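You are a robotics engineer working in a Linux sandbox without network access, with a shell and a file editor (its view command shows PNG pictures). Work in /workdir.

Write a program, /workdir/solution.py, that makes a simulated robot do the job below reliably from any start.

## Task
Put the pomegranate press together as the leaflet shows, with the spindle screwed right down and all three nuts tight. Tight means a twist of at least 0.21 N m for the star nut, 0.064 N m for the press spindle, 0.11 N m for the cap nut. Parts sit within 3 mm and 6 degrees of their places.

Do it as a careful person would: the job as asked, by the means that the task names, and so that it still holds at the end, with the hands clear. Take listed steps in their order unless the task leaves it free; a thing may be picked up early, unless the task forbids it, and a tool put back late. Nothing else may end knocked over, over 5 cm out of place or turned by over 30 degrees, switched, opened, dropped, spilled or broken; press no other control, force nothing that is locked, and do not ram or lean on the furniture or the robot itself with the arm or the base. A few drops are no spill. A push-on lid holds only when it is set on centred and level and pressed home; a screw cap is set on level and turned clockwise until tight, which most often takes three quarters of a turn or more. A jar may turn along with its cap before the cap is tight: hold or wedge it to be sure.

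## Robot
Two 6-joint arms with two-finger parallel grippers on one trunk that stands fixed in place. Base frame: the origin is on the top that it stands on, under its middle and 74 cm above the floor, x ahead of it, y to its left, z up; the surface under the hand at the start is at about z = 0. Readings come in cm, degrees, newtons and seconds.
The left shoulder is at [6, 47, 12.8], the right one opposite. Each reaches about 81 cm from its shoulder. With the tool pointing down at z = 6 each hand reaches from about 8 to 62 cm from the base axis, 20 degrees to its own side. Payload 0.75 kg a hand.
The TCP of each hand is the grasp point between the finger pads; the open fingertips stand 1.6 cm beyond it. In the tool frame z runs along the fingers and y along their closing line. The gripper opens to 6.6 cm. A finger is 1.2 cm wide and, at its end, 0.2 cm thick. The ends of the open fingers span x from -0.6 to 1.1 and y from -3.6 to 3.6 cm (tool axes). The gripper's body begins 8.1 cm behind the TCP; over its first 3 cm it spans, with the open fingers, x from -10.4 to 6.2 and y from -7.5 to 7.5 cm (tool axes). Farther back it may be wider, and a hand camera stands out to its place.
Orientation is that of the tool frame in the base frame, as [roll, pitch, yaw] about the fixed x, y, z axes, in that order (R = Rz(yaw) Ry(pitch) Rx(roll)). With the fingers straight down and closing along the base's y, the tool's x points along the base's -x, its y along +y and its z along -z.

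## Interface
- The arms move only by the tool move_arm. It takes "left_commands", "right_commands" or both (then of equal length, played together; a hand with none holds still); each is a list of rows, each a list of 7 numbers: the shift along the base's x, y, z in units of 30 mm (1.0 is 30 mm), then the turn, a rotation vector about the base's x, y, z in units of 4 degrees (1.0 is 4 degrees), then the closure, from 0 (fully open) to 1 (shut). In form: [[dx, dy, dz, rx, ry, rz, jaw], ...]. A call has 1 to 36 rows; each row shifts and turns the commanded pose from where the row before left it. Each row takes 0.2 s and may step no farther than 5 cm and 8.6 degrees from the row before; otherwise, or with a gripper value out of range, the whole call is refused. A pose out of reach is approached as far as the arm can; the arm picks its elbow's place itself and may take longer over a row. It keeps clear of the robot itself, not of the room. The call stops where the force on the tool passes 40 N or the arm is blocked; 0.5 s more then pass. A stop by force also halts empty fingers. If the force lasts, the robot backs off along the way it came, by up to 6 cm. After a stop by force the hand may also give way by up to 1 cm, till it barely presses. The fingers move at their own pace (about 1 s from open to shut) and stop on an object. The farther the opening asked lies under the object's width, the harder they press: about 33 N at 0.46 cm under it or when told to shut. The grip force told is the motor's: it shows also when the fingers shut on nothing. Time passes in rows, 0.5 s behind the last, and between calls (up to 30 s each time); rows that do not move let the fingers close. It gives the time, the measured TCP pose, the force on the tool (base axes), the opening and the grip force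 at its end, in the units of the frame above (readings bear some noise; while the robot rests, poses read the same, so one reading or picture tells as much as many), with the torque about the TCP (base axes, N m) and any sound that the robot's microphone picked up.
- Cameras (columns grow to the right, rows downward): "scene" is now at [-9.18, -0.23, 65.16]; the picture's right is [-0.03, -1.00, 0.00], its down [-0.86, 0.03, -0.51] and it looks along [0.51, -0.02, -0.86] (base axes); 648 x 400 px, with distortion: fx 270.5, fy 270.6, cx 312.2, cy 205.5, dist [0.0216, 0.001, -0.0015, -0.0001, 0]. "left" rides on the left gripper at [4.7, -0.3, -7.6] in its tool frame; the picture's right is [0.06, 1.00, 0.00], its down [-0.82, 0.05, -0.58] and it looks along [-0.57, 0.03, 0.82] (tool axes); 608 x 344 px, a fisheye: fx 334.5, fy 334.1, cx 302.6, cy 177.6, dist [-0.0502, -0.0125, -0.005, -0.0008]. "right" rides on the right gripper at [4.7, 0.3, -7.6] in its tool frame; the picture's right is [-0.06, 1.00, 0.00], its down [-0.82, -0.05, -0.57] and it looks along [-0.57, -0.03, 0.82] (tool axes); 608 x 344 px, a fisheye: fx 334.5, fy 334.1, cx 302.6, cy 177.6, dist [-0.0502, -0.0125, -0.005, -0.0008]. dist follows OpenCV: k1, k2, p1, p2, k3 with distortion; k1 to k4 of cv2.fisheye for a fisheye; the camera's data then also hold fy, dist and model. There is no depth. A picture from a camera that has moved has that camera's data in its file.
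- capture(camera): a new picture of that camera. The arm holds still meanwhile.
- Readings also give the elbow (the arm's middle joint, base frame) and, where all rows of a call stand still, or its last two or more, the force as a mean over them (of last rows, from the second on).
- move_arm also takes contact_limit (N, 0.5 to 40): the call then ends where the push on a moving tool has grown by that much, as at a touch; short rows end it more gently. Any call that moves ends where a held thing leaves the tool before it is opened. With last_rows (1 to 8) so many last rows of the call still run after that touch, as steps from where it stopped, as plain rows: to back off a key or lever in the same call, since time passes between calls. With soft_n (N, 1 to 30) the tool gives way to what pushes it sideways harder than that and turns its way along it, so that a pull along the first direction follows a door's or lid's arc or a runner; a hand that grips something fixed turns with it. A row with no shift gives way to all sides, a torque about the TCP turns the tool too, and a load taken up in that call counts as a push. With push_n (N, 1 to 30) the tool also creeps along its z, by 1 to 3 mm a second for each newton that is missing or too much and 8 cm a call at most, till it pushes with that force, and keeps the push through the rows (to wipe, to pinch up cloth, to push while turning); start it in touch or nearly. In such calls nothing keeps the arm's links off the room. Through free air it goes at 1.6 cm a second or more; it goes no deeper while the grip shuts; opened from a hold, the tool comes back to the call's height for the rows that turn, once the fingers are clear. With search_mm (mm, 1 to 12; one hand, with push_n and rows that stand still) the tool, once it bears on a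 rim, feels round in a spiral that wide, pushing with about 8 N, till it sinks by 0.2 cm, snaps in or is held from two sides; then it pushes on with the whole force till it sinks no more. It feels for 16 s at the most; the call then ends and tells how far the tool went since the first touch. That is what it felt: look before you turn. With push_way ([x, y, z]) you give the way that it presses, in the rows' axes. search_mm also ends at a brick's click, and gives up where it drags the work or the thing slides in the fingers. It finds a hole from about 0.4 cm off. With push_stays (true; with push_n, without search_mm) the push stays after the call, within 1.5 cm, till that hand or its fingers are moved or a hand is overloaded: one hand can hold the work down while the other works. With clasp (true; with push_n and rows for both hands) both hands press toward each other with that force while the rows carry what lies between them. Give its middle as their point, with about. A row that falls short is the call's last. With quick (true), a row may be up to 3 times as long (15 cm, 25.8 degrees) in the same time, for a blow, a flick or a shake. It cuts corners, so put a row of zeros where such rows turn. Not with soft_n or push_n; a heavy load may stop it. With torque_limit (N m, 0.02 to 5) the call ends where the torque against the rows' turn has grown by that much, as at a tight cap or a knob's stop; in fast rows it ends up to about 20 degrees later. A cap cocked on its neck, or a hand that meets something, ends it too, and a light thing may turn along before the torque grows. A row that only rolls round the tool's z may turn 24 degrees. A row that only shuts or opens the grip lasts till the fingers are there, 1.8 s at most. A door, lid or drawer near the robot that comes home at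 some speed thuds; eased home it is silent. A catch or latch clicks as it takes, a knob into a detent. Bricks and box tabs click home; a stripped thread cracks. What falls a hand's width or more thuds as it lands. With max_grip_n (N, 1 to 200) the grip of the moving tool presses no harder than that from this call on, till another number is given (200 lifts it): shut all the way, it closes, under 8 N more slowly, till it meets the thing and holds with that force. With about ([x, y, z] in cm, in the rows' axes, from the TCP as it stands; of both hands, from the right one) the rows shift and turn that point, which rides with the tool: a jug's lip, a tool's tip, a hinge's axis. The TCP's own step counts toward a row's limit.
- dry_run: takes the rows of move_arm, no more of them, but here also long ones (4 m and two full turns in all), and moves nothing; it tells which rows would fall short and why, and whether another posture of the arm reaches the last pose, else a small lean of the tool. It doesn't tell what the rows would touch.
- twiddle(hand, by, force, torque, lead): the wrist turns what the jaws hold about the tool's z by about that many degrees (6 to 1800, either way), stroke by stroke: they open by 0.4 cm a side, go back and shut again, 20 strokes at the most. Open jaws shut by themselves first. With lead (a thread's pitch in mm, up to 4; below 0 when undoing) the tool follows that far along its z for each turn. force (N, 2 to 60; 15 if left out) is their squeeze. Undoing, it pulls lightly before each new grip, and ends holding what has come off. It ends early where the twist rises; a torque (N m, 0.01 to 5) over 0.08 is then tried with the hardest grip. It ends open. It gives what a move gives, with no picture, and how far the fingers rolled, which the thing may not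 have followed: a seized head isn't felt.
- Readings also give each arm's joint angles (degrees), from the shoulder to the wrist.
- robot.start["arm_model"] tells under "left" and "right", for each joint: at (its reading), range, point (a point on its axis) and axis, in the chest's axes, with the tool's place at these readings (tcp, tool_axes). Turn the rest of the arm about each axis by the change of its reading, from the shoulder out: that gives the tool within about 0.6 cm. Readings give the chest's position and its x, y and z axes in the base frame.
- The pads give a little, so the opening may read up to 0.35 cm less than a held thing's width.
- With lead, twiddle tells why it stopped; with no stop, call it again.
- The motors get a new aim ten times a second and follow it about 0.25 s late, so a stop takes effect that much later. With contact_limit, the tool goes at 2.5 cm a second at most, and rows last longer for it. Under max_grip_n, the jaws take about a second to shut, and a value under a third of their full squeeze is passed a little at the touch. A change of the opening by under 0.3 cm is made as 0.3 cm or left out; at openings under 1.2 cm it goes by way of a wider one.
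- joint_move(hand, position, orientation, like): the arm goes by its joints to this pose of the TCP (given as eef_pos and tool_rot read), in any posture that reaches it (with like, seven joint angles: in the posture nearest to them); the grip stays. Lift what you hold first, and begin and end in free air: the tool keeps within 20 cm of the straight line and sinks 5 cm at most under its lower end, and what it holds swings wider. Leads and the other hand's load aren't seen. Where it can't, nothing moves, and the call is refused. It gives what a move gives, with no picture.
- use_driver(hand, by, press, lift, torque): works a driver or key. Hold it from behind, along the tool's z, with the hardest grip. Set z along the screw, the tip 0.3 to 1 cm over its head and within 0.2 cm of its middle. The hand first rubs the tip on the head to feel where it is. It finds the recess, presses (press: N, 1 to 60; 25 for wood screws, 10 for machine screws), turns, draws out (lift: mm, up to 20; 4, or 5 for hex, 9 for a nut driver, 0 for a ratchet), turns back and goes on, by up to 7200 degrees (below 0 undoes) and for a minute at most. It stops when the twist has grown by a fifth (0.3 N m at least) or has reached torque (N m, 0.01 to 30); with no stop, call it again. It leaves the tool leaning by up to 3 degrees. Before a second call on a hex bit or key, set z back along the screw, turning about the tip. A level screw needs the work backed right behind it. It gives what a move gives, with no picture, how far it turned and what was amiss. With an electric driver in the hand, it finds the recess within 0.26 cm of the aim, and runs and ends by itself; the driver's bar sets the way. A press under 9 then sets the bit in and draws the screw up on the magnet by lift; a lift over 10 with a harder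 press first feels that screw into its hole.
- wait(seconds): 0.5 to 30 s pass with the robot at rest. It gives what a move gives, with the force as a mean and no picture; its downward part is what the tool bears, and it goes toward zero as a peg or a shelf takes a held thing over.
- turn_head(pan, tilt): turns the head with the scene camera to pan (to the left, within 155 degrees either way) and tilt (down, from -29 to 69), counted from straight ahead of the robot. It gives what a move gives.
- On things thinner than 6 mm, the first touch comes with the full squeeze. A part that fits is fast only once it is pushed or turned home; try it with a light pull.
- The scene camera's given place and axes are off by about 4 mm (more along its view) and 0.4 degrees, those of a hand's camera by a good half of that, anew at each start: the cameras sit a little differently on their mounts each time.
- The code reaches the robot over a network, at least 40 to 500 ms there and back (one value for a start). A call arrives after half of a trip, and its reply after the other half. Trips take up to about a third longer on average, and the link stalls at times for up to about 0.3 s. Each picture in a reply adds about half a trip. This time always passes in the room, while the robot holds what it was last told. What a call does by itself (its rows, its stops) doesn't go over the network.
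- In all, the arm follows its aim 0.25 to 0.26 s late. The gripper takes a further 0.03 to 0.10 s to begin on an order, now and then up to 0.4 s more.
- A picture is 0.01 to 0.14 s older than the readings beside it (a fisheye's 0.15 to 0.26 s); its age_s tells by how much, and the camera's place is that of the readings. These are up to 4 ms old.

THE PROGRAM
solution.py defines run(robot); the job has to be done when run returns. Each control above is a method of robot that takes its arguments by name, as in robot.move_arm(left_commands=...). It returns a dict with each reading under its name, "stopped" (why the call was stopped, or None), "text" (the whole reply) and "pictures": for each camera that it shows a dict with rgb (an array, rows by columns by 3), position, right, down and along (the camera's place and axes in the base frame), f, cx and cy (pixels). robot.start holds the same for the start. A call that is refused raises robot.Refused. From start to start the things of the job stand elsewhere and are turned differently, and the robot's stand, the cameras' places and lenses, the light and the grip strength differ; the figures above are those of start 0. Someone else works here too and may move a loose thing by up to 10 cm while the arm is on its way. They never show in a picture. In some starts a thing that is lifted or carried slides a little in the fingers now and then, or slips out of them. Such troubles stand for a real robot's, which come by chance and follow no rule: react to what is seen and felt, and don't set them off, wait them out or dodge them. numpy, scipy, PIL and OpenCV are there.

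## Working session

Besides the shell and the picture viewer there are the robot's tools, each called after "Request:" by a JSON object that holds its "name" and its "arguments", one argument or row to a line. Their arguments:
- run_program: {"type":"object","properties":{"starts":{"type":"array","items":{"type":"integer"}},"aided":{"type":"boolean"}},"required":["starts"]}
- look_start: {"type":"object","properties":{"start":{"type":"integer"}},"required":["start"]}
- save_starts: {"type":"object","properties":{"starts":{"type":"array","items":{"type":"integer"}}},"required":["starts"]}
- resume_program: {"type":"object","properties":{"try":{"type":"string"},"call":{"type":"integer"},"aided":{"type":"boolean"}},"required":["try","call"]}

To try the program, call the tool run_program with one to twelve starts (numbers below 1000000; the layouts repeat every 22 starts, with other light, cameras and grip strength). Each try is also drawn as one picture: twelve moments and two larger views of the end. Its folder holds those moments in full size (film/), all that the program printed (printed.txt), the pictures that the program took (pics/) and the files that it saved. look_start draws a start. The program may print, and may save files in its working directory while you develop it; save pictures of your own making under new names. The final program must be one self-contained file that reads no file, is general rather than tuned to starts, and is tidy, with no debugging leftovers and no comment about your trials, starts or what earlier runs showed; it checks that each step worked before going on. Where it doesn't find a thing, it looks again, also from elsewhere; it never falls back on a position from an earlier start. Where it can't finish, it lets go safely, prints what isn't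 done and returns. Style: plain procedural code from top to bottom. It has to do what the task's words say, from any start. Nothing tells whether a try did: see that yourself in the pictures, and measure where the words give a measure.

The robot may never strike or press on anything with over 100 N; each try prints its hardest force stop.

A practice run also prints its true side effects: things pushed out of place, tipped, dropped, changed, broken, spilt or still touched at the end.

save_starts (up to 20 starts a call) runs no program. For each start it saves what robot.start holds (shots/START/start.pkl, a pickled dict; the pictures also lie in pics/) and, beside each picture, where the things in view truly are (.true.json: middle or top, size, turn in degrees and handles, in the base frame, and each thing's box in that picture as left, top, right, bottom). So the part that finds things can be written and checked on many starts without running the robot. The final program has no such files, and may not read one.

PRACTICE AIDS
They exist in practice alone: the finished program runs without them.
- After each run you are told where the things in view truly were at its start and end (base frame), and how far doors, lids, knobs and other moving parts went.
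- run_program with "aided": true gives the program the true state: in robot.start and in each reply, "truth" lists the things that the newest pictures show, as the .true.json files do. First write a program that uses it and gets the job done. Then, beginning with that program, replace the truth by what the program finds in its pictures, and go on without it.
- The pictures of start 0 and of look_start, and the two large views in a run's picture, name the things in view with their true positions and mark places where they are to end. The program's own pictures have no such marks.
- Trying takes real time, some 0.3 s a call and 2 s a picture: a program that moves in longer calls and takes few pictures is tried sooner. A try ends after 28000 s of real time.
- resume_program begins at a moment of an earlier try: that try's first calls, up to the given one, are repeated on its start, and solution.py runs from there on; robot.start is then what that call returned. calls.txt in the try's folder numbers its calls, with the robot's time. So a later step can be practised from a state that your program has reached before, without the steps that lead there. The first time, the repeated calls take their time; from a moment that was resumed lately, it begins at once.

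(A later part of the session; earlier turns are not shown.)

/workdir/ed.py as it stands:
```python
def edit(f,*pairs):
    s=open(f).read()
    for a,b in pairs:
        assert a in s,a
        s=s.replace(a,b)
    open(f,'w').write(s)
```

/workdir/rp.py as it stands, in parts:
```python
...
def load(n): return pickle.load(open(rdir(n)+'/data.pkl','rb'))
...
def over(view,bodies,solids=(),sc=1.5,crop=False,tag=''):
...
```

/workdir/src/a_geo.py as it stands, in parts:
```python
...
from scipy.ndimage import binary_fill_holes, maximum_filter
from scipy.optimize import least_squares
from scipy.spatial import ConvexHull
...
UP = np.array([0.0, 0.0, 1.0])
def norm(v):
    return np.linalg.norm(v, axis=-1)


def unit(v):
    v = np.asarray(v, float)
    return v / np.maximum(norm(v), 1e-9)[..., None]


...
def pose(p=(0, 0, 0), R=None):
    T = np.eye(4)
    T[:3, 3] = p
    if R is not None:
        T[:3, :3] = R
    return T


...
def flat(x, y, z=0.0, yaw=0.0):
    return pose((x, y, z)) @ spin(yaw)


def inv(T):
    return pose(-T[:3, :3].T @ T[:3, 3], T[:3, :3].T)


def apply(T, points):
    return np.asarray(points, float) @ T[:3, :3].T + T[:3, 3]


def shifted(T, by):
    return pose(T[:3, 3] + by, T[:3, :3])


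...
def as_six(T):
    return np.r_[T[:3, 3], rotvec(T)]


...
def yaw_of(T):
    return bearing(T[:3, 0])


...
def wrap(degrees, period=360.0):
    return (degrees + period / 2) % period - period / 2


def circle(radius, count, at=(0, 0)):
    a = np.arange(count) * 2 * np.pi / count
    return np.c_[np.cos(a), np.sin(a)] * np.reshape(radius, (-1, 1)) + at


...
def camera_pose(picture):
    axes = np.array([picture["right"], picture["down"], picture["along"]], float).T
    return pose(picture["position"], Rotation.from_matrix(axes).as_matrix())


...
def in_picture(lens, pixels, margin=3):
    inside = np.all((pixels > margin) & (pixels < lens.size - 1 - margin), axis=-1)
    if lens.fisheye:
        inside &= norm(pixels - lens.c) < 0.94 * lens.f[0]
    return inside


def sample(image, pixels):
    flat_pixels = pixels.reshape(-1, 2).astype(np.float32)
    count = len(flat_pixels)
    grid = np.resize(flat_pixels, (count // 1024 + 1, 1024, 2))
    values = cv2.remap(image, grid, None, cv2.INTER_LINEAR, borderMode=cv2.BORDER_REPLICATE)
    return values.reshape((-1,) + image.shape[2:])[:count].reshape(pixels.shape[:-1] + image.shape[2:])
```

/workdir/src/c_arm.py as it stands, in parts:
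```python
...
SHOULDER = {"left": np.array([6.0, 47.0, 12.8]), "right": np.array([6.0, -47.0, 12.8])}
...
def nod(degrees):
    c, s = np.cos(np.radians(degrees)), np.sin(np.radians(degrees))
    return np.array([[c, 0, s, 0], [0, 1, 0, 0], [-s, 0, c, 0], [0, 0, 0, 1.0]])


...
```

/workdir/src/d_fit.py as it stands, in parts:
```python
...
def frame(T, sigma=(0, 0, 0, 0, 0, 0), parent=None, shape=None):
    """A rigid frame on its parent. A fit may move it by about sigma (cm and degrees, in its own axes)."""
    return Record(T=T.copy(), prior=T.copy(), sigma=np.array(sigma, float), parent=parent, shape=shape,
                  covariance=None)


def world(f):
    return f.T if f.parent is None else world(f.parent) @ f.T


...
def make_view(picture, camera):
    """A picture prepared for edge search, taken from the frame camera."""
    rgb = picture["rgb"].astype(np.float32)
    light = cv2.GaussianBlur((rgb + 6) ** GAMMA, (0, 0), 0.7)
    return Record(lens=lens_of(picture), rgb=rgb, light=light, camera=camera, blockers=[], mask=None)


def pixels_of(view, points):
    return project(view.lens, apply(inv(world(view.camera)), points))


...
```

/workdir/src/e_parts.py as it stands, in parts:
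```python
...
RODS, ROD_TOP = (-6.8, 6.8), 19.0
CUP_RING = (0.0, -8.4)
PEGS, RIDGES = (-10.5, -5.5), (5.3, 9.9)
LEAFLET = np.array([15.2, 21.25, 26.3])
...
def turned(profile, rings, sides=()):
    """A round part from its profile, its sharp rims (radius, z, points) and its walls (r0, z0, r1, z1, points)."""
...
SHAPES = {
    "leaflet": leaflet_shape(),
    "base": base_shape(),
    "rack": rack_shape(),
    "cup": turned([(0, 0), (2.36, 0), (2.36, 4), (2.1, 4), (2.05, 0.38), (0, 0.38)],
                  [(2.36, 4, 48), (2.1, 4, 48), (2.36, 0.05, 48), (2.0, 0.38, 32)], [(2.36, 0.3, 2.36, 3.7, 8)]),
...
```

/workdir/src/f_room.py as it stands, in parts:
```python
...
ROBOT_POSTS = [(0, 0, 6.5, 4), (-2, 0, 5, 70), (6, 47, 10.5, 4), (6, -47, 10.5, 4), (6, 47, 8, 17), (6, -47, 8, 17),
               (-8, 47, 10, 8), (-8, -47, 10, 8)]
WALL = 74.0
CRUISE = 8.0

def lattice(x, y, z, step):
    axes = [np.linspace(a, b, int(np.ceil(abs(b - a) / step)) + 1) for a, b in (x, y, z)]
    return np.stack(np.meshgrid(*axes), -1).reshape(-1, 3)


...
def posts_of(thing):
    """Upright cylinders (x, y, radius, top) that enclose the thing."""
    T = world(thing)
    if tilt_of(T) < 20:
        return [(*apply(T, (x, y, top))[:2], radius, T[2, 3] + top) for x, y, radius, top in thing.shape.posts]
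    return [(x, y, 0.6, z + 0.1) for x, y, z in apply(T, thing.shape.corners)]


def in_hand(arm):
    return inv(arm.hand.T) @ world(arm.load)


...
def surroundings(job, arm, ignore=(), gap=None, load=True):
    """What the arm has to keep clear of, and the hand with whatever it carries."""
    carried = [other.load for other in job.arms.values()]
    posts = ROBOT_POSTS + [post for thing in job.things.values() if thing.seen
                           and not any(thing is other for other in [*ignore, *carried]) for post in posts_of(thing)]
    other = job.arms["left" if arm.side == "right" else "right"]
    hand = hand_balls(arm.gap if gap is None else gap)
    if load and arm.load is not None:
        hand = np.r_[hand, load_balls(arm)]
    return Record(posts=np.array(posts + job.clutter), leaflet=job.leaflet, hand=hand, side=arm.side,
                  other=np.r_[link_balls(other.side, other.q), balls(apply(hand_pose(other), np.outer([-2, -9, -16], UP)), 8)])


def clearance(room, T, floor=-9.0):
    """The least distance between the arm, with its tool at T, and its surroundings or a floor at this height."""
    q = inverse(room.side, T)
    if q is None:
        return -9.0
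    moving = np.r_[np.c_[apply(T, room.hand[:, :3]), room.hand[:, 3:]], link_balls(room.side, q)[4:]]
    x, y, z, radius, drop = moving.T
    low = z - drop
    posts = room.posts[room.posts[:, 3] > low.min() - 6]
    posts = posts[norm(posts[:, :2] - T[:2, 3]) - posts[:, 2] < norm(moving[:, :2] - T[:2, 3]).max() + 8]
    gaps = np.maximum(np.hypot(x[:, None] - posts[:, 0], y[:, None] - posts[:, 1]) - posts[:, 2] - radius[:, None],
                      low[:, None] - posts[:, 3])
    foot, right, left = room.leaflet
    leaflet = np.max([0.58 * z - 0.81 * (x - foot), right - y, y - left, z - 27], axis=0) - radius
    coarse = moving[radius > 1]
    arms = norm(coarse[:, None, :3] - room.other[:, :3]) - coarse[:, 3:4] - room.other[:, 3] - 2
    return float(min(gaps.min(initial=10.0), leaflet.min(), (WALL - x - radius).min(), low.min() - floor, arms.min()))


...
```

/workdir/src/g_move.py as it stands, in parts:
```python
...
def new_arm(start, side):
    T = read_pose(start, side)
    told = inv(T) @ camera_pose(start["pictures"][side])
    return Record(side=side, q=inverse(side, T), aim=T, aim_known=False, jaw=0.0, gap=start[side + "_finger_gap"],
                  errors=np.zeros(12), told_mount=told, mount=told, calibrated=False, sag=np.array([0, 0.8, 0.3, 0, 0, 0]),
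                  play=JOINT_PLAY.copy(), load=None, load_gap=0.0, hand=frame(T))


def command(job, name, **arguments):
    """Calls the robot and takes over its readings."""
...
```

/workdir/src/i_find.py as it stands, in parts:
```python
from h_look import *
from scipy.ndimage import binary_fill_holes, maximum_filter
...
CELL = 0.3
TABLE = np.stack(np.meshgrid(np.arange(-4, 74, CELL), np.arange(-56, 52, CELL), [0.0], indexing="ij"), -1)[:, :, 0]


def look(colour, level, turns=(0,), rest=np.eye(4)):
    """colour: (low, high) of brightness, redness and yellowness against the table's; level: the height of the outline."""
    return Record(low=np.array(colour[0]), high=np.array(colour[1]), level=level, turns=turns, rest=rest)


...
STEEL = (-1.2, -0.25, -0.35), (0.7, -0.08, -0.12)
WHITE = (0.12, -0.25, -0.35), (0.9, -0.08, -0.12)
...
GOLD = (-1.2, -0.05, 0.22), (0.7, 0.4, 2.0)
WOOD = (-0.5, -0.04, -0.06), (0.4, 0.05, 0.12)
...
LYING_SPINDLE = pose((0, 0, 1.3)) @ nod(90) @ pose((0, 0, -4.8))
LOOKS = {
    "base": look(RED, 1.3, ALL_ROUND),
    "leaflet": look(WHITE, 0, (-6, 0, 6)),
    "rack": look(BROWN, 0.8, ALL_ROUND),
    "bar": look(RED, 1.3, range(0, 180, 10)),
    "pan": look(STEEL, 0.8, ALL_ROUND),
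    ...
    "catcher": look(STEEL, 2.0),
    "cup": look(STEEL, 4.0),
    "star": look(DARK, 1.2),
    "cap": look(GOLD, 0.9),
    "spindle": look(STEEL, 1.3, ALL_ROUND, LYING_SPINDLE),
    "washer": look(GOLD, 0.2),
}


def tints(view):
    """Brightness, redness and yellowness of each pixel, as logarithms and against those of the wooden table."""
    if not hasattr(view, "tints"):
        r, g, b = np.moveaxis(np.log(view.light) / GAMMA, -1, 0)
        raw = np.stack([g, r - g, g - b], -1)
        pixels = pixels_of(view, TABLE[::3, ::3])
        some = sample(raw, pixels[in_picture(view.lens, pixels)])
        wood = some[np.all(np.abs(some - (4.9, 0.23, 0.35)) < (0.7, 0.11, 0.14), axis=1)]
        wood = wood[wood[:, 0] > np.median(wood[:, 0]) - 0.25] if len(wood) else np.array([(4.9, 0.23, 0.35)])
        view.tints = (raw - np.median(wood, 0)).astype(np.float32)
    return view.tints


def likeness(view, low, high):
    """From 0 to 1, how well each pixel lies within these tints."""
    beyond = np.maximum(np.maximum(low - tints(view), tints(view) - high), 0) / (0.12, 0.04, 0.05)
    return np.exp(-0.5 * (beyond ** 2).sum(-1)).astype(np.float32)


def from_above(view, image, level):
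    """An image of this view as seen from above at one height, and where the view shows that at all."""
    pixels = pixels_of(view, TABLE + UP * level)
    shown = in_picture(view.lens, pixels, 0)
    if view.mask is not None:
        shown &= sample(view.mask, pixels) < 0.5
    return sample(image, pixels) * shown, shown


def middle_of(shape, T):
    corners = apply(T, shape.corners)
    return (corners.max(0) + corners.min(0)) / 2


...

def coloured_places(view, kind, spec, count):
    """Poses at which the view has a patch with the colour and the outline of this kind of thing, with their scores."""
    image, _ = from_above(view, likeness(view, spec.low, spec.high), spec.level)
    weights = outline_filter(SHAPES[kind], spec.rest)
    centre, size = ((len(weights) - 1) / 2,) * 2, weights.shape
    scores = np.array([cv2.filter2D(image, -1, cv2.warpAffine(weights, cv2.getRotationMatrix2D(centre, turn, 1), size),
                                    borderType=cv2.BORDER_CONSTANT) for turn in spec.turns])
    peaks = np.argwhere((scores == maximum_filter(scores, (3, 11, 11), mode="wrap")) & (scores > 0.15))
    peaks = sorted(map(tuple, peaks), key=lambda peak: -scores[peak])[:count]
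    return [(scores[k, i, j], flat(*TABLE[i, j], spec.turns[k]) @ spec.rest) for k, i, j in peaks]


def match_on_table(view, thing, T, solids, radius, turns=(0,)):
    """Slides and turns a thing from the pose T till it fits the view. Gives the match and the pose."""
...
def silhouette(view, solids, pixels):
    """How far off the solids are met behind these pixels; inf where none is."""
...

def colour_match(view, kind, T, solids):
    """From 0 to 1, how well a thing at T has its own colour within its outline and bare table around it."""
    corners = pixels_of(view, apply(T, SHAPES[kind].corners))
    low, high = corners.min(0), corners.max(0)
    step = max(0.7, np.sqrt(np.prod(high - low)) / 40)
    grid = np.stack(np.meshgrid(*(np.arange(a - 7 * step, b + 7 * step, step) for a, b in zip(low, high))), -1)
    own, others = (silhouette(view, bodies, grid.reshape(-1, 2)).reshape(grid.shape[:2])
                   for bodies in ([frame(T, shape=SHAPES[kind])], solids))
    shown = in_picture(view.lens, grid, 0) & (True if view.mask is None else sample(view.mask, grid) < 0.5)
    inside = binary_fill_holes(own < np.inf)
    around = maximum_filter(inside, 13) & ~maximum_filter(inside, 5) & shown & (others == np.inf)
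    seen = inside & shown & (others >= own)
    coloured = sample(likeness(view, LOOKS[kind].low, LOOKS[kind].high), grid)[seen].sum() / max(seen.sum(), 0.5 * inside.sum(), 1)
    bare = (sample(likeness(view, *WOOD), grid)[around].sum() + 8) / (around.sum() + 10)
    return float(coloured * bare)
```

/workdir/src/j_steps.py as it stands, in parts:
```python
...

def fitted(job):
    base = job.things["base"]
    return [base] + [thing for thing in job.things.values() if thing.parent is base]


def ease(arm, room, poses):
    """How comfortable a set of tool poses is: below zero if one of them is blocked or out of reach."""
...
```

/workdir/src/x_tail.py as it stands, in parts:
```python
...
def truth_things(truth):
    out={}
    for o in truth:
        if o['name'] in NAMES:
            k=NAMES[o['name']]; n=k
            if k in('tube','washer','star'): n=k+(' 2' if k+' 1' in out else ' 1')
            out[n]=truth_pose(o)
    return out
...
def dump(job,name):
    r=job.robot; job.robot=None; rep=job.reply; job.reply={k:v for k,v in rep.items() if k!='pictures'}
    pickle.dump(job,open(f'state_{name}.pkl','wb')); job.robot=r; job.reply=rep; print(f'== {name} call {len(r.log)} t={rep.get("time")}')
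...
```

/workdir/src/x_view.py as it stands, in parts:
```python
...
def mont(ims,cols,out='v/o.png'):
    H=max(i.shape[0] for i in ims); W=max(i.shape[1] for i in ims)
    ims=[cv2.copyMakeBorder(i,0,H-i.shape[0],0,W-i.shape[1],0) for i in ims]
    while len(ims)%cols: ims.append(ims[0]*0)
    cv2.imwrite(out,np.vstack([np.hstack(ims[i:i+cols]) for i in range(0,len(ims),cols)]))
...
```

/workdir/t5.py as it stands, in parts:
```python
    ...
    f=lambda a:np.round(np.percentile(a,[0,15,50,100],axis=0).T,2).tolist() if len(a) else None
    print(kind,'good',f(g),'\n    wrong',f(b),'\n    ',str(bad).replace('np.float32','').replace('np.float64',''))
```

```bash
cd /workdir && python - <<'E'
from ed import edit
edit('src/a_geo.py',("from scipy.optimize import least_squares","from scipy.optimize import least_squares, linear_sum_assignment"))
edit('src/i_find.py',("np.arange(-56, 52, CELL)","np.arange(-58, 52, CELL)"),
("WHITE = ","PALE = (-0.5, -0.25, -0.35), (0.7, -0.06, -0.08)\nSHINY = (-1.2, -0.25, -0.4), (1.0, -0.05, -0.08)\nWHITE = "),
('"cup": look(STEEL','"cup": look(PALE'),('"spindle": look(STEEL','"spindle": look(SHINY'),
('"leaflet": look(WHITE','"leaflet": look(PALE'),
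('''    "washer": look(GOLD, 0.2),
''','''    "washer": look(GOLD, 0.2),
    "tube": look(SHINY, 0.8, range(0, 180, 15), pose((0, 0, 0.8)) @ nod(90) @ pose((0, 0, -4.55))),
'''),
("""    pixels = pixels_of(view, TABLE + UP * level)
    shown = in_picture(view.lens, pixels, 0)
    if view.mask is not None:
        shown &= sample(view.mask, pixels) < 0.5
    return sample(image, pixels) * shown, shown
""","""    pixels = pixels_of(view, TABLE + UP * level)
    return sample(image, pixels) * shows(view, pixels)
"""),
('''def from_above(view, image, level):
    """An image of this view as seen from above at one height, and where the view shows that at all."""
''','''def shows(view, pixels):
    return in_picture(view.lens, pixels, 0) & (True if view.mask is None else sample(view.mask, pixels) < 0.5)


def from_above(view, image, level):
    """An image of this view as seen from above at one height."""
'''),
("image, _ = from_above","image = from_above"),
("""    shown = in_picture(view.lens, grid, 0) & (True if view.mask is None else sample(view.mask, grid) < 0.5)
    inside = binary_fill_holes(own < np.inf)
""","""    inside, shown = binary_fill_holes(own < np.inf), shows(view, grid)
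"""))
s=open('src/i_find.py').read()
s+='''

def is_loose(thing):
    return thing.parent is None


def occupied(T, shape, others):
    """Whether the middle of a shape at T lies within one of the other things."""
    x, y, _ = middle_of(shape, T)
    return any(np.hypot(x - px, y - py) < radius for other in others for px, py, radius, _ in posts_of(other))


def sightings(job, view, thing, solids, count=6):
    """Where the view may show the thing, as (score, pose), the likeliest first."""
    spec, rack, found = LOOKS[thing.kind], job.things["rack"], []
    poses = [T for _, T in coloured_places(view, thing.kind, spec, count) if not occupied(T, thing.shape, solids)]
    if thing.kind == "spindle" and rack.seen:
        poses.append(rack.T @ pose(SOCKET))
    for T in poses:
        match, T = match_on_table(view, thing, T, solids, 1.2, (-5, 5) if len(spec.turns) > 1 else ANY_TURN.get(thing.kind, (0,)))
        if not any(norm((T[:3, 3] - place)[:2]) < 2.5 for place in thing.not_at):
            found.append((match * colour_match(view, thing.kind, T, solids), T))
    return sorted(found, key=lambda sighting: -sighting[0])


def stock_rack(job):
    """Puts the tubes and washers that have not been taken yet on their places on the rack."""
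    rack = job.things["rack"]
    for kind, places in (("tube", [(x, 0, 0.8) for x in PEGS]), ("washer", [(x, 0, 1.57) for x in RIDGES])):
        for number, place in enumerate(places, 1):
            thing = job.things[f"{kind} {number}"]
            if thing.racked:
                thing.T, thing.seen = rack.T @ pose(place), rack.seen


def assign(job, view, things, solids):
    """Gives each of the small things the sighting that suits all of them best."""
    seen = {thing.kind: sightings(job, view, thing, solids) for thing in things}
    places, options = [], {}
    for row, thing in enumerate(things):
        home = job.things["rack" if thing.kind in ("spindle", "washer", "tube") else "base"]
        for score, T in seen[thing.kind][::-1]:
            centre = middle_of(thing.shape, T)
            ray = unit(np.r_[centre[:2], LOOKS[thing.kind].level] - world(view.camera)[:3, 3])
            column = next((k for k, place in enumerate(places) if norm(place - ray) < 0.028), len(places))
            places[column:column + 1] = [ray]
            if score > 0.08:
                options[row, column] = score / (1 + (norm(centre - home.T[:3, 3]) / 55) ** 2) * LOOKS[thing.kind].weight, T
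    worth = np.zeros((len(things), len(places) + len(things)))
    for key, (score, _) in options.items():
        worth[key] = score
    for key in zip(*linear_sum_assignment(-worth)):
        thing = things[key[0]]
        thing.seen, thing.T = key in options, options.get(key, (0, thing.T))[1]


def map_clutter(view, solids):
    """Posts over all that is neither bare table nor a known thing, as high as the view allows it to be."""
    robot = [frame(pose((x, y, 0)), shape=turned([(r + 1, 0), (r + 1, min(top, 20)), (0, min(top, 20))], []))
             for x, y, r, top in ROBOT_POSTS]
    pixels = np.stack(np.meshgrid(*(np.arange(0.0, size, 2) for size in view.lens.size)), -1)
    known = silhouette(view, solids + robot, pixels.reshape(-1, 2)).reshape(pixels.shape[:2]) < np.inf
    strange = (likeness(view, *WOOD)[::2, ::2] < 0.1) & ~maximum_filter(binary_fill_holes(known), 5)
    strange = cv2.morphologyEx(strange.astype(np.float32), cv2.MORPH_OPEN, np.ones((2, 2)))
    ground = lattice((0, 70), (-54, 58), (0, 0), 1.5)
    filled = np.array([sample(strange, pixels_of(view, ground + UP * z) / 2) > 0.4 for z in range(27)])
    heights = np.cumprod(filled, axis=0).sum(0)
    return [(x, y, 1.1, top if top > 24 else min(top + 1, 9)) for (x, y, _), top in zip(ground, heights) if top] + FENCE


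def head_view(job, pan=0):
    command(job, "turn_head", pan=pan, tilt=56)
    picture = job.robot.capture(camera="scene")["pictures"]["scene"]
    return make_view(picture, frame(shifted(camera_pose(picture), job.head_shift)))


def survey(job, view):
    """Finds all that is on the table in a picture of the head's camera."""
    solids = []
    for kind in LARGE:
        thing = job.things[kind]
        if kind == "base" and thing.seen:
            solids += fitted(job)
        elif is_loose(thing):
            score, T = max(sightings(job, view, thing, solids) + [(0, thing.T)], key=lambda sighting: sighting[0])
            thing.seen, thing.T = score > (0.08 if kind == "leaflet" else 0.16), T
            solids += [thing] * thing.seen
    stock_rack(job)
    solids += [thing for thing in job.things.values() if thing.racked and thing.seen]
    small = [thing for thing in job.things.values() if is_loose(thing) and not thing.racked and thing.kind not in LARGE]
    assign(job, view, small, solids)
    job.clutter = map_clutter(view, solids + [thing for thing in small if thing.seen])
'''
s=s.replace('''def look(colour, level, turns=(0,), rest=np.eye(4)):''','''def look(colour, level, turns=(0,), rest=np.eye(4), weight=1.0):''').replace("turns=turns, rest=rest)","turns=turns, rest=rest, weight=weight)")
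s=s.replace("ALL_ROUND, LYING_SPINDLE)","ALL_ROUND, LYING_SPINDLE, weight=0.6)")
s=s.replace('''

def tints''','''LARGE = ("base", "leaflet", "rack", "bar", "pan")
ANY_TURN = {"star": (-20, 0, 20), "grip": range(-40, 41, 10)}


def tints''')
open('src/i_find.py','w').write(s)
edit('src/e_parts.py',("PEGS, RIDGES = (-10.5, -5.5), (5.3, 9.9)","PEGS, RIDGES, SOCKET = (-10.5, -5.5), (5.3, 9.9), (0, 0, 0.8)"))
edit('src/f_room.py',("WALL = 74.0\n","FENCE = [(x, -72, 6, 14) for x in range(14, 75, 6)]\nWALL = 74.0\n"),
("leaflet=job.leaflet,",'leaflet=job.things["leaflet"],'),
("""    foot, right, left = room.leaflet
    leaflet = np.max([0.58 * z - 0.81 * (x - foot), right - y, y - left, z - 27], axis=0) - radius
""","""    deep, aside, _ = apply(inv(room.leaflet.T), moving[:, :3]).T
    leaflet = np.max([0.5 * z - 0.866 * deep, np.abs(aside) - LEAFLET[1], z - LEAFLET[2]], axis=0) - radius
"""),
("def in_hand(arm):",'''def fitted(job):
    base = job.things["base"]
    return [base] + [thing for thing in job.things.values() if thing.parent is base]


def in_hand(arm):'''))
edit('src/j_steps.py',('''def fitted(job):
    base = job.things["base"]
    return [base] + [thing for thing in job.things.values() if thing.parent is base]


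''',''),("from h_look import *","from i_find import *"))
open('src/k_run.py','w').write('''from j_steps import *
# ---------------------------------------------------------------- the job

STEPS = [("cup", 0), ("catcher", 0), ("pan", 0), ("disc", 0), ("basket", 0), ("plunger", 0), ("tube 1", 0), ("tube 2", 1),
         ("bar", 0), ("washer 1", 0), ("washer 2", 1), ("star 1", 0), ("star 2", 1), ("spindle", 0), ("grip", 0), ("cap", 0)]


def new_thing(name):
    kind = name.split()[0]
    thing = frame(flat(WALL, 0), shape=SHAPES[kind])
    vars(thing).update(name=name, kind=kind, seen=False, racked=kind in ("tube", "washer"), not_at=[])
    return thing


def new_job(robot):
    names = ["base", "leaflet", "rack"] + [name for name, _ in STEPS]
    return Record(robot=robot, reply=robot.start, arms={side: new_arm(robot.start, side) for side in SHOULDER},
                  things={name: new_thing(name) for name in names}, clutter=[(35, 0, 70, ROD_TOP)], head_shift=np.zeros(3))
''')
E
cat > t4.py <<'E'
from rp import *
import rp,tr,time,sys
rp.search=plain_search
def truth_all(k):
    T=truth_things(tr.things(k))
    a,b=T['tube 1'],T['tube 2']
    if (b-a)[:3,3]@a[:3,0]<0: a=b
    T['rack']=flat(*a[:2,3],0,yaw_of(a))@pose((10.5,0,0))
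    for o in tr.things(k):
        if o['name']=='press spindle': T['spindle']=pose(o['centre'])
    return T
def offline(k):
    d=pickle.load(open(f'shots/{k}/start.pkl','rb')); p=d['pictures']['scene']; v=make_view(p,frame(camera_pose(p)))
    job=new_job(Record(start=d)); survey(job,v); return job,v
if __name__=='__main__':
  t0=time.time(); ims=[]
  for k in eval(sys.argv[1]):
    job,v=offline(k); T=truth_all(k); sh=(T['base']-job.things['base'].T)[:2,3]; E=[]; bad=[]
    for n,th in job.things.items():
        tru=[X for m,X in T.items() if m.split()[0]==th.kind]
        if not th.seen: bad.append(n+' unseen'); continue
        if not tru: continue
        mid=middle_of(th.shape,th.T) if th.kind=='spindle' else th.T[:3,3]
        e,X=min(((norm(mid[:2]+sh-X[:2,3]),X) for X in tru),key=lambda a:a[0]); E.append(e)
        if e>1.5 or (th.kind in('base','pan','rack','bar') and abs(wrap(yaw_of(th.T)-yaw_of(X),180 if th.kind=='bar' else 360))>6): bad.append(f'{n} {e:.1f} at {mid[:2].round()}')
    print(k,'shift',sh,'err',np.percentile(E,[50,85]),bad,len(job.clutter))
    im=over(v,[t for t in job.things.values() if t.seen],sc=1.4,tag=k)
    for x,y,r,top in job.clutter: cv2.circle(im,tuple((pixels_of(v,np.array([x,y,0.]))*1.4).astype(int)),2,(255,255,0) if top<5 else (255,0,0) if top<10 else (0,0,255),-1)
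    ims.append(im)
    th=job.things; job.robot=None; pickle.dump(job,open(f'v/job{k}.pkl','wb'))
  print(time.time()-t0); mont(ims[:4],2,'v/o.png')
E
python t4.py '[5,9,14,21,*range(0,5),6,7,8,10,11,12,13,*range(15,21),*range(22,40)]'
```

```text
5 shift [-0.97 -0.04] err [0.29 0.75] ['cup 67.4 at [35. 36.]', 'catcher 31.3 at [ 14. -29.]'] 237
9 shift [ 0.13 -0.63] err [0.2  0.37] ['spindle 2.1 at [ 51. -42.]'] 261
14 shift [-0.66 -0.24] err [0.21 0.55] ['washer 2 4.7 at [ 47. -50.]', 'star 2 50.3 at [26. 33.]'] 161
21 shift [ 0.66 -1.14] err [0.14 0.2 ] ['catcher 63.9 at [31. 38.]'] 244
0 shift [-0.71 -0.38] err [0.49 0.59] [] 407
1 shift [0.87 0.67] err [0.25 0.34] ['cup unseen'] 463
2 shift [-0.28 -0.16] err [0.35 1.52] ['rack 1.5 at [ 42. -53.]', 'cup 73.5 at [30. 21.]', 'catcher 21.7 at [ 23. -54.]', 'tube 1 1.5 at [ 42. -43.]', 'tube 2 1.5 at [ 42. -48.]', 'cap unseen'] 561
3 shift [-0.07  0.48] err [0.2 0.3] [] 289
4 shift [-0.3  -0.09] err [0.24 0.31] [] 208
6 shift [-0.43 -1.04] err [0.3  0.39] [] 320
7 shift [-0.27  0.37] err [0.12 0.26] [] 515
8 shift [0.75 0.18] err [0.14 0.25] ['leaflet unseen', 'basket 3.8 at [31. 25.]'] 986
10 shift [ 0.06 -0.03] err [0.3  0.52] ['leaflet unseen', 'cup 75.6 at [34. 35.]', 'washer 2 4.3 at [ 47. -50.]'] 834
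11 shift [-0.69 -0.09] err [0.24 0.41] [] 270
12 shift [ 0.25 -0.  ] err [0.21 0.29] [] 413
13 shift [0.52 0.05] err [0.22 0.29] ['cup 68.5 at [34. 40.]'] 412
15 shift [-0.64 -0.78] err [0.14 0.23] [] 400
16 shift [0.24 0.02] err [0.3  1.62] ['cup 55.9 at [30. 39.]', 'catcher 44.0 at [ 19. -16.]', 'spindle 2.3 at [ 51. -31.]'] 428
17 shift [-0.04  0.  ] err [0.13 0.27] [] 269
18 shift [-0.4   0.45] err [0.27 0.4 ] [] 281
19 shift [ 0.02 -0.55] err [0.16 0.4 ] ['cup 52.8 at [30. 40.]'] 438
20 shift [0.64 0.18] err [0.1  0.26] ['leaflet unseen'] 814
22 shift [-0.15 -0.18] err [0.25 0.42] ['spindle 2.6 at [ 45. -36.]'] 249
23 shift [-0.34 -0.13] err [0.31 0.37] ['cup 52.8 at [30. 40.]'] 329
24 shift [-0.44  0.85] err [ 0.23 16.41] ['rack 3.0 at [ 42. -53.]', 'cup 73.3 at [30. 20.]', 'catcher 21.9 at [ 23. -55.]', 'tube 1 13.0 at [ 42. -63.]', 'tube 2 8.0 at [ 42. -58.]', 'washer 1 13.6 at [ 42. -47.]', 'washer 2 18.2 at [ 42. -43.]', 'cap unseen'] 290
25 shift [ 0.   -0.24] err [0.23 0.49] ['leaflet unseen', 'washer 2 4.4 at [ 46. -49.]'] 834
26 shift [ 0.37 -0.43] err [0.39 0.58] [] 233
27 shift [-0.22  0.8 ] err [0.23 0.52] ['cup 67.4 at [35. 35.]', 'catcher 31.3 at [ 13. -30.]'] 273
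28 shift [0.23 0.49] err [0.22 0.28] [] 355
29 shift [-1.1  0.7] err [0.49 0.67] [] 286
30 shift [-0.3   0.29] err [0.44 0.69] [] 383
31 shift [-0.58  0.36] err [0.33 0.7 ] ['washer 2 4.7 at [ 49. -52.]'] 251
32 shift [ 0.03 -0.49] err [0.26 0.36] ['cup 75.8 at [35. 35.]'] 341
33 shift [ 0.52 -0.73] err [0.11 0.38] ['cup 74.2 at [34. 36.]'] 346
34 shift [ 0.06 -0.5 ] err [0.28 0.34] [] 258
35 shift [-0.37 -0.24] err [0.16 0.39] ['cup 68.5 at [35. 40.]'] 247
36 shift [-0.12 -0.78] err [0.32 0.47] ['star 2 49.9 at [26. 34.]'] 267
37 shift [ 0.13 -0.41] err [0.12 0.21] [] 432
38 shift [ 0.49 -0.45] err [0.28 0.36] ['spindle 2.4 at [ 50. -31.]'] 428
39 shift [ 0.01 -0.52] err [0.13 0.2 ] [] 261
222.1940143108368
```

View /workdir/v/o.png

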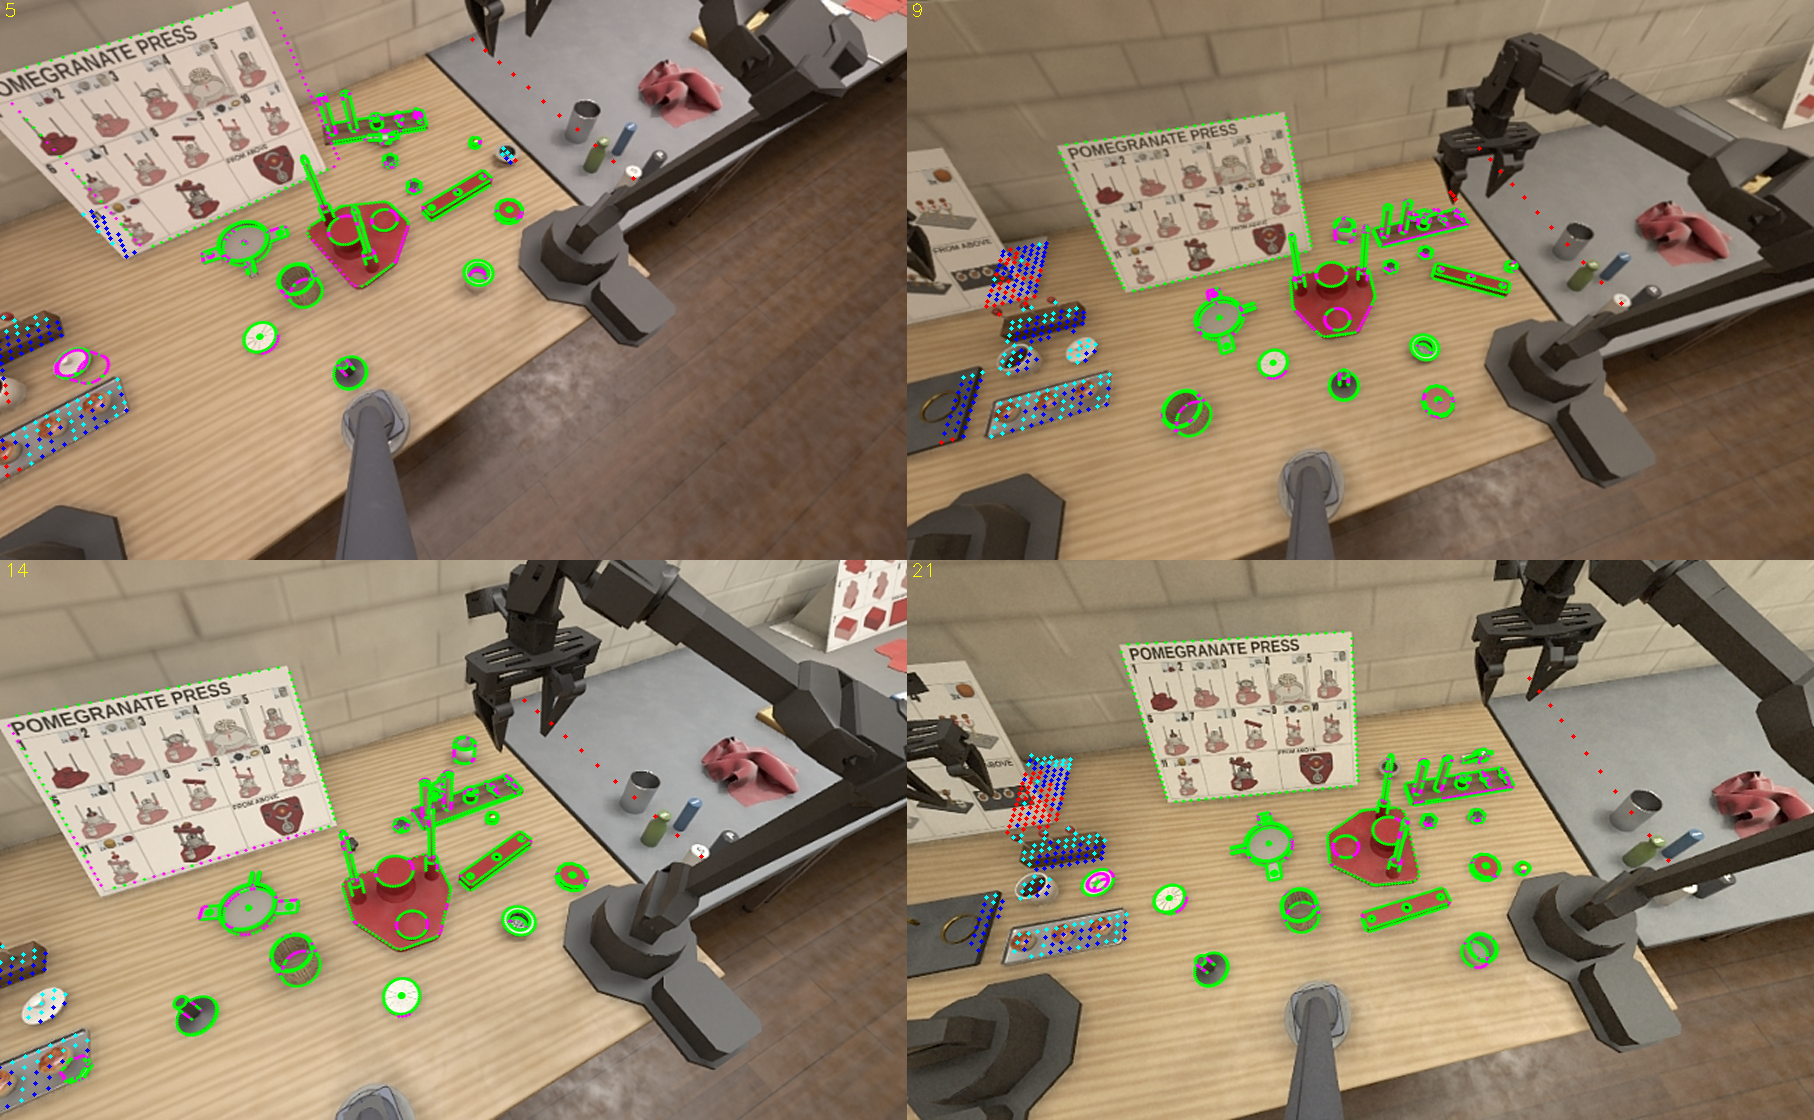

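```bash
cd /workdir && python - <<'E'
from ed import edit
edit('src/i_find.py',("np.arange(-58, 52, CELL)","np.arange(-66, 52, CELL)"),
('''def coloured_places(view, kind, spec, count):
    """Poses at which the view has a patch with the colour and the outline of this kind of thing, with their scores."""
    image = from_above(view, likeness(view, spec.low, spec.high), spec.level)
''','''def coloured_places(view, kind, spec, hidden):
    """Poses at which the view has a patch with the colour and the outline of this kind of thing, the best first."""
    like, open_ = likeness(view, spec.low, spec.high), 1 - hidden.astype(np.float32)
    guessed = cv2.GaussianBlur(like * open_, (0, 0), 2) / (cv2.GaussianBlur(open_, (0, 0), 2) + 0.05)
    image = from_above(view, np.where(hidden, guessed, like), spec.level)
'''),
("""    peaks = sorted(map(tuple, peaks), key=lambda peak: -scores[peak])[:count]
    return [(scores[k, i, j], flat(*TABLE[i, j], spec.turns[k]) @ spec.rest) for k, i, j in peaks]
""","""    peaks = sorted(map(tuple, peaks), key=lambda peak: -scores[peak])[:40]
    return [flat(*TABLE[i, j], spec.turns[k]) @ spec.rest for k, i, j in peaks]
"""),
("def colour_match(",'''def hidden_by(view, solids):
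    """The pixels that show these solids."""
    pixels = np.stack(np.meshgrid(*(np.arange(0.5, size, 2) for size in view.lens.size)), -1)
    met = silhouette(view, solids, pixels.reshape(-1, 2)).reshape(pixels.shape[:2]) < np.inf
    return np.kron(met, np.ones((2, 2), bool))


def colour_match('''),
("def sightings(job, view, thing, solids, count=6):","def sightings(job, view, thing, solids, hidden):"),
("""    poses = [T for _, T in coloured_places(view, thing.kind, spec, count) if not occupied(T, thing.shape, solids)]
""","""    poses = [T for T in coloured_places(view, thing.kind, spec, hidden) if not occupied(T, thing.shape, solids)][:7]
"""),
("        match, T = match_on_table(view, thing, T, solids, 1.2, (","        match, T = match_on_table(view, thing, T, solids, 9 if thing.kind == \"leaflet\" else 1.2, ("),
("""            found.append((match * colour_match(view, thing.kind, T, solids), T))
""","""            home = job.things["rack" if thing.kind in ("spindle", "washer", "tube") else "base"]
            far = norm(T[:3, 3] - home.T[:3, 3]) / 65 * (home.seen and thing.kind not in LARGE)
            found.append((match * colour_match(view, thing.kind, T, solids) / (1 + far ** 4 * 2), T))
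"""),
("""    seen = {thing.kind: sightings(job, view, thing, solids) for thing in things}
""","""    hidden = hidden_by(view, solids)
    seen = {thing.kind: sightings(job, view, thing, solids, hidden) for thing in things}
"""),
("""        home = job.things["rack" if thing.kind in ("spindle", "washer", "tube") else "base"]
        for score, T in seen""","        for score, T in seen"),
("""            if score > 0.08:
                options[row, column] = score / (1 + (norm(centre - home.T[:3, 3]) / 55) ** 2) * LOOKS[thing.kind].weight, T
""","""            if score > LOOKS[thing.kind].least:
                options[row, column] = score * LOOKS[thing.kind].least, T
"""),
("weight=1.0):","least=0.19):"),("weight=weight)","least=least)"),("weight=0.6)","least=0.09)"),("(-6, 0, 6))","(-4, 4), least=0.1)"),
("""    pixels = np.stack(np.meshgrid(*(np.arange(0.0, size, 2) for size in view.lens.size)), -1)
    known = silhouette(view, solids + robot, pixels.reshape(-1, 2)).reshape(pixels.shape[:2]) < np.inf
    strange = (likeness(view, *WOOD)[::2, ::2] < 0.1) & ~maximum_filter(binary_fill_holes(known), 5)
    strange = cv2.morphologyEx(strange.astype(np.float32), cv2.MORPH_OPEN, np.ones((2, 2)))
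""","""    strange = (likeness(view, *WOOD) < 0.1) & ~maximum_filter(binary_fill_holes(hidden_by(view, solids + robot)), 9)
    strange = cv2.morphologyEx(strange.astype(np.float32), cv2.MORPH_OPEN, np.ones((3, 3)))
"""),("UP * z) / 2) > 0.4","UP * z)) > 0.4"),
("sightings(job, view, thing, solids) + [(0, thing.T)]","sightings(job, view, thing, solids, hidden_by(view, solids)) + [(0, thing.T)]"),
('score > (0.08 if kind == "leaflet" else 0.16), T','score > LOOKS[kind].least, T'),
("    worth = np.zeros(","    job.scores = {things[r].name: s / LOOKS[things[r].kind].least for (r, c), (s, _) in sorted(options.items(), key=lambda o: o[1][0])}  #DBG\n    worth = np.zeros("))
edit('t4.py',("bad.append(n+' unseen'); continue","bad.append(n+' unseen'); continue\n        if n=='leaflet': bad.append(as_six(th.T)[[0,1,5]].round().astype(int).tolist())"),("        if not tru: continue","        if not tru or th.kind=='washer': continue"),("len(job.clutter))","len(job.clutter),{k:round(v,2) for k,v in job.scores.items() if v<.27})"))
E
(python t4.py '[5,9,14,21,*range(0,5),6,7,8,10,11,12,13,*range(15,19)]' > v/a.txt &  python t4.py '[19,20,*range(22,40)]' > v/b.txt; wait); cat v/a.txt v/b.txt | sed 's/np.float64//g'
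```

```text
Traceback (most recent call last):
Traceback (most recent call last):
  File "/workdir/t4.py", line 18, in <module>
    job,v=offline(k); T=truth_all(k); sh=(T['base']-job.things['base'].T)[:2,3]; E=[]; bad=[]
          ~~~~~~~^^^
  File "/workdir/t4.py", line 14, in offline
    job=new_job(Record(start=d)); survey(job,v); return job,v
                                  ~~~~~~^^^^^^^
  File "<string>", line 1334, in survey
TypeError: can't multiply sequence by non-int of type 'numpy.bool'
  File "/workdir/t4.py", line 18, in <module>
    job,v=offline(k); T=truth_all(k); sh=(T['base']-job.things['base'].T)[:2,3]; E=[]; bad=[]
          ~~~~~~~^^^
  File "/workdir/t4.py", line 14, in offline
    job=new_job(Record(start=d)); survey(job,v); return job,v
                                  ~~~~~~^^^^^^^
  File "<string>", line 1334, in survey
TypeError: can't multiply sequence by non-int of type 'numpy.bool'
```

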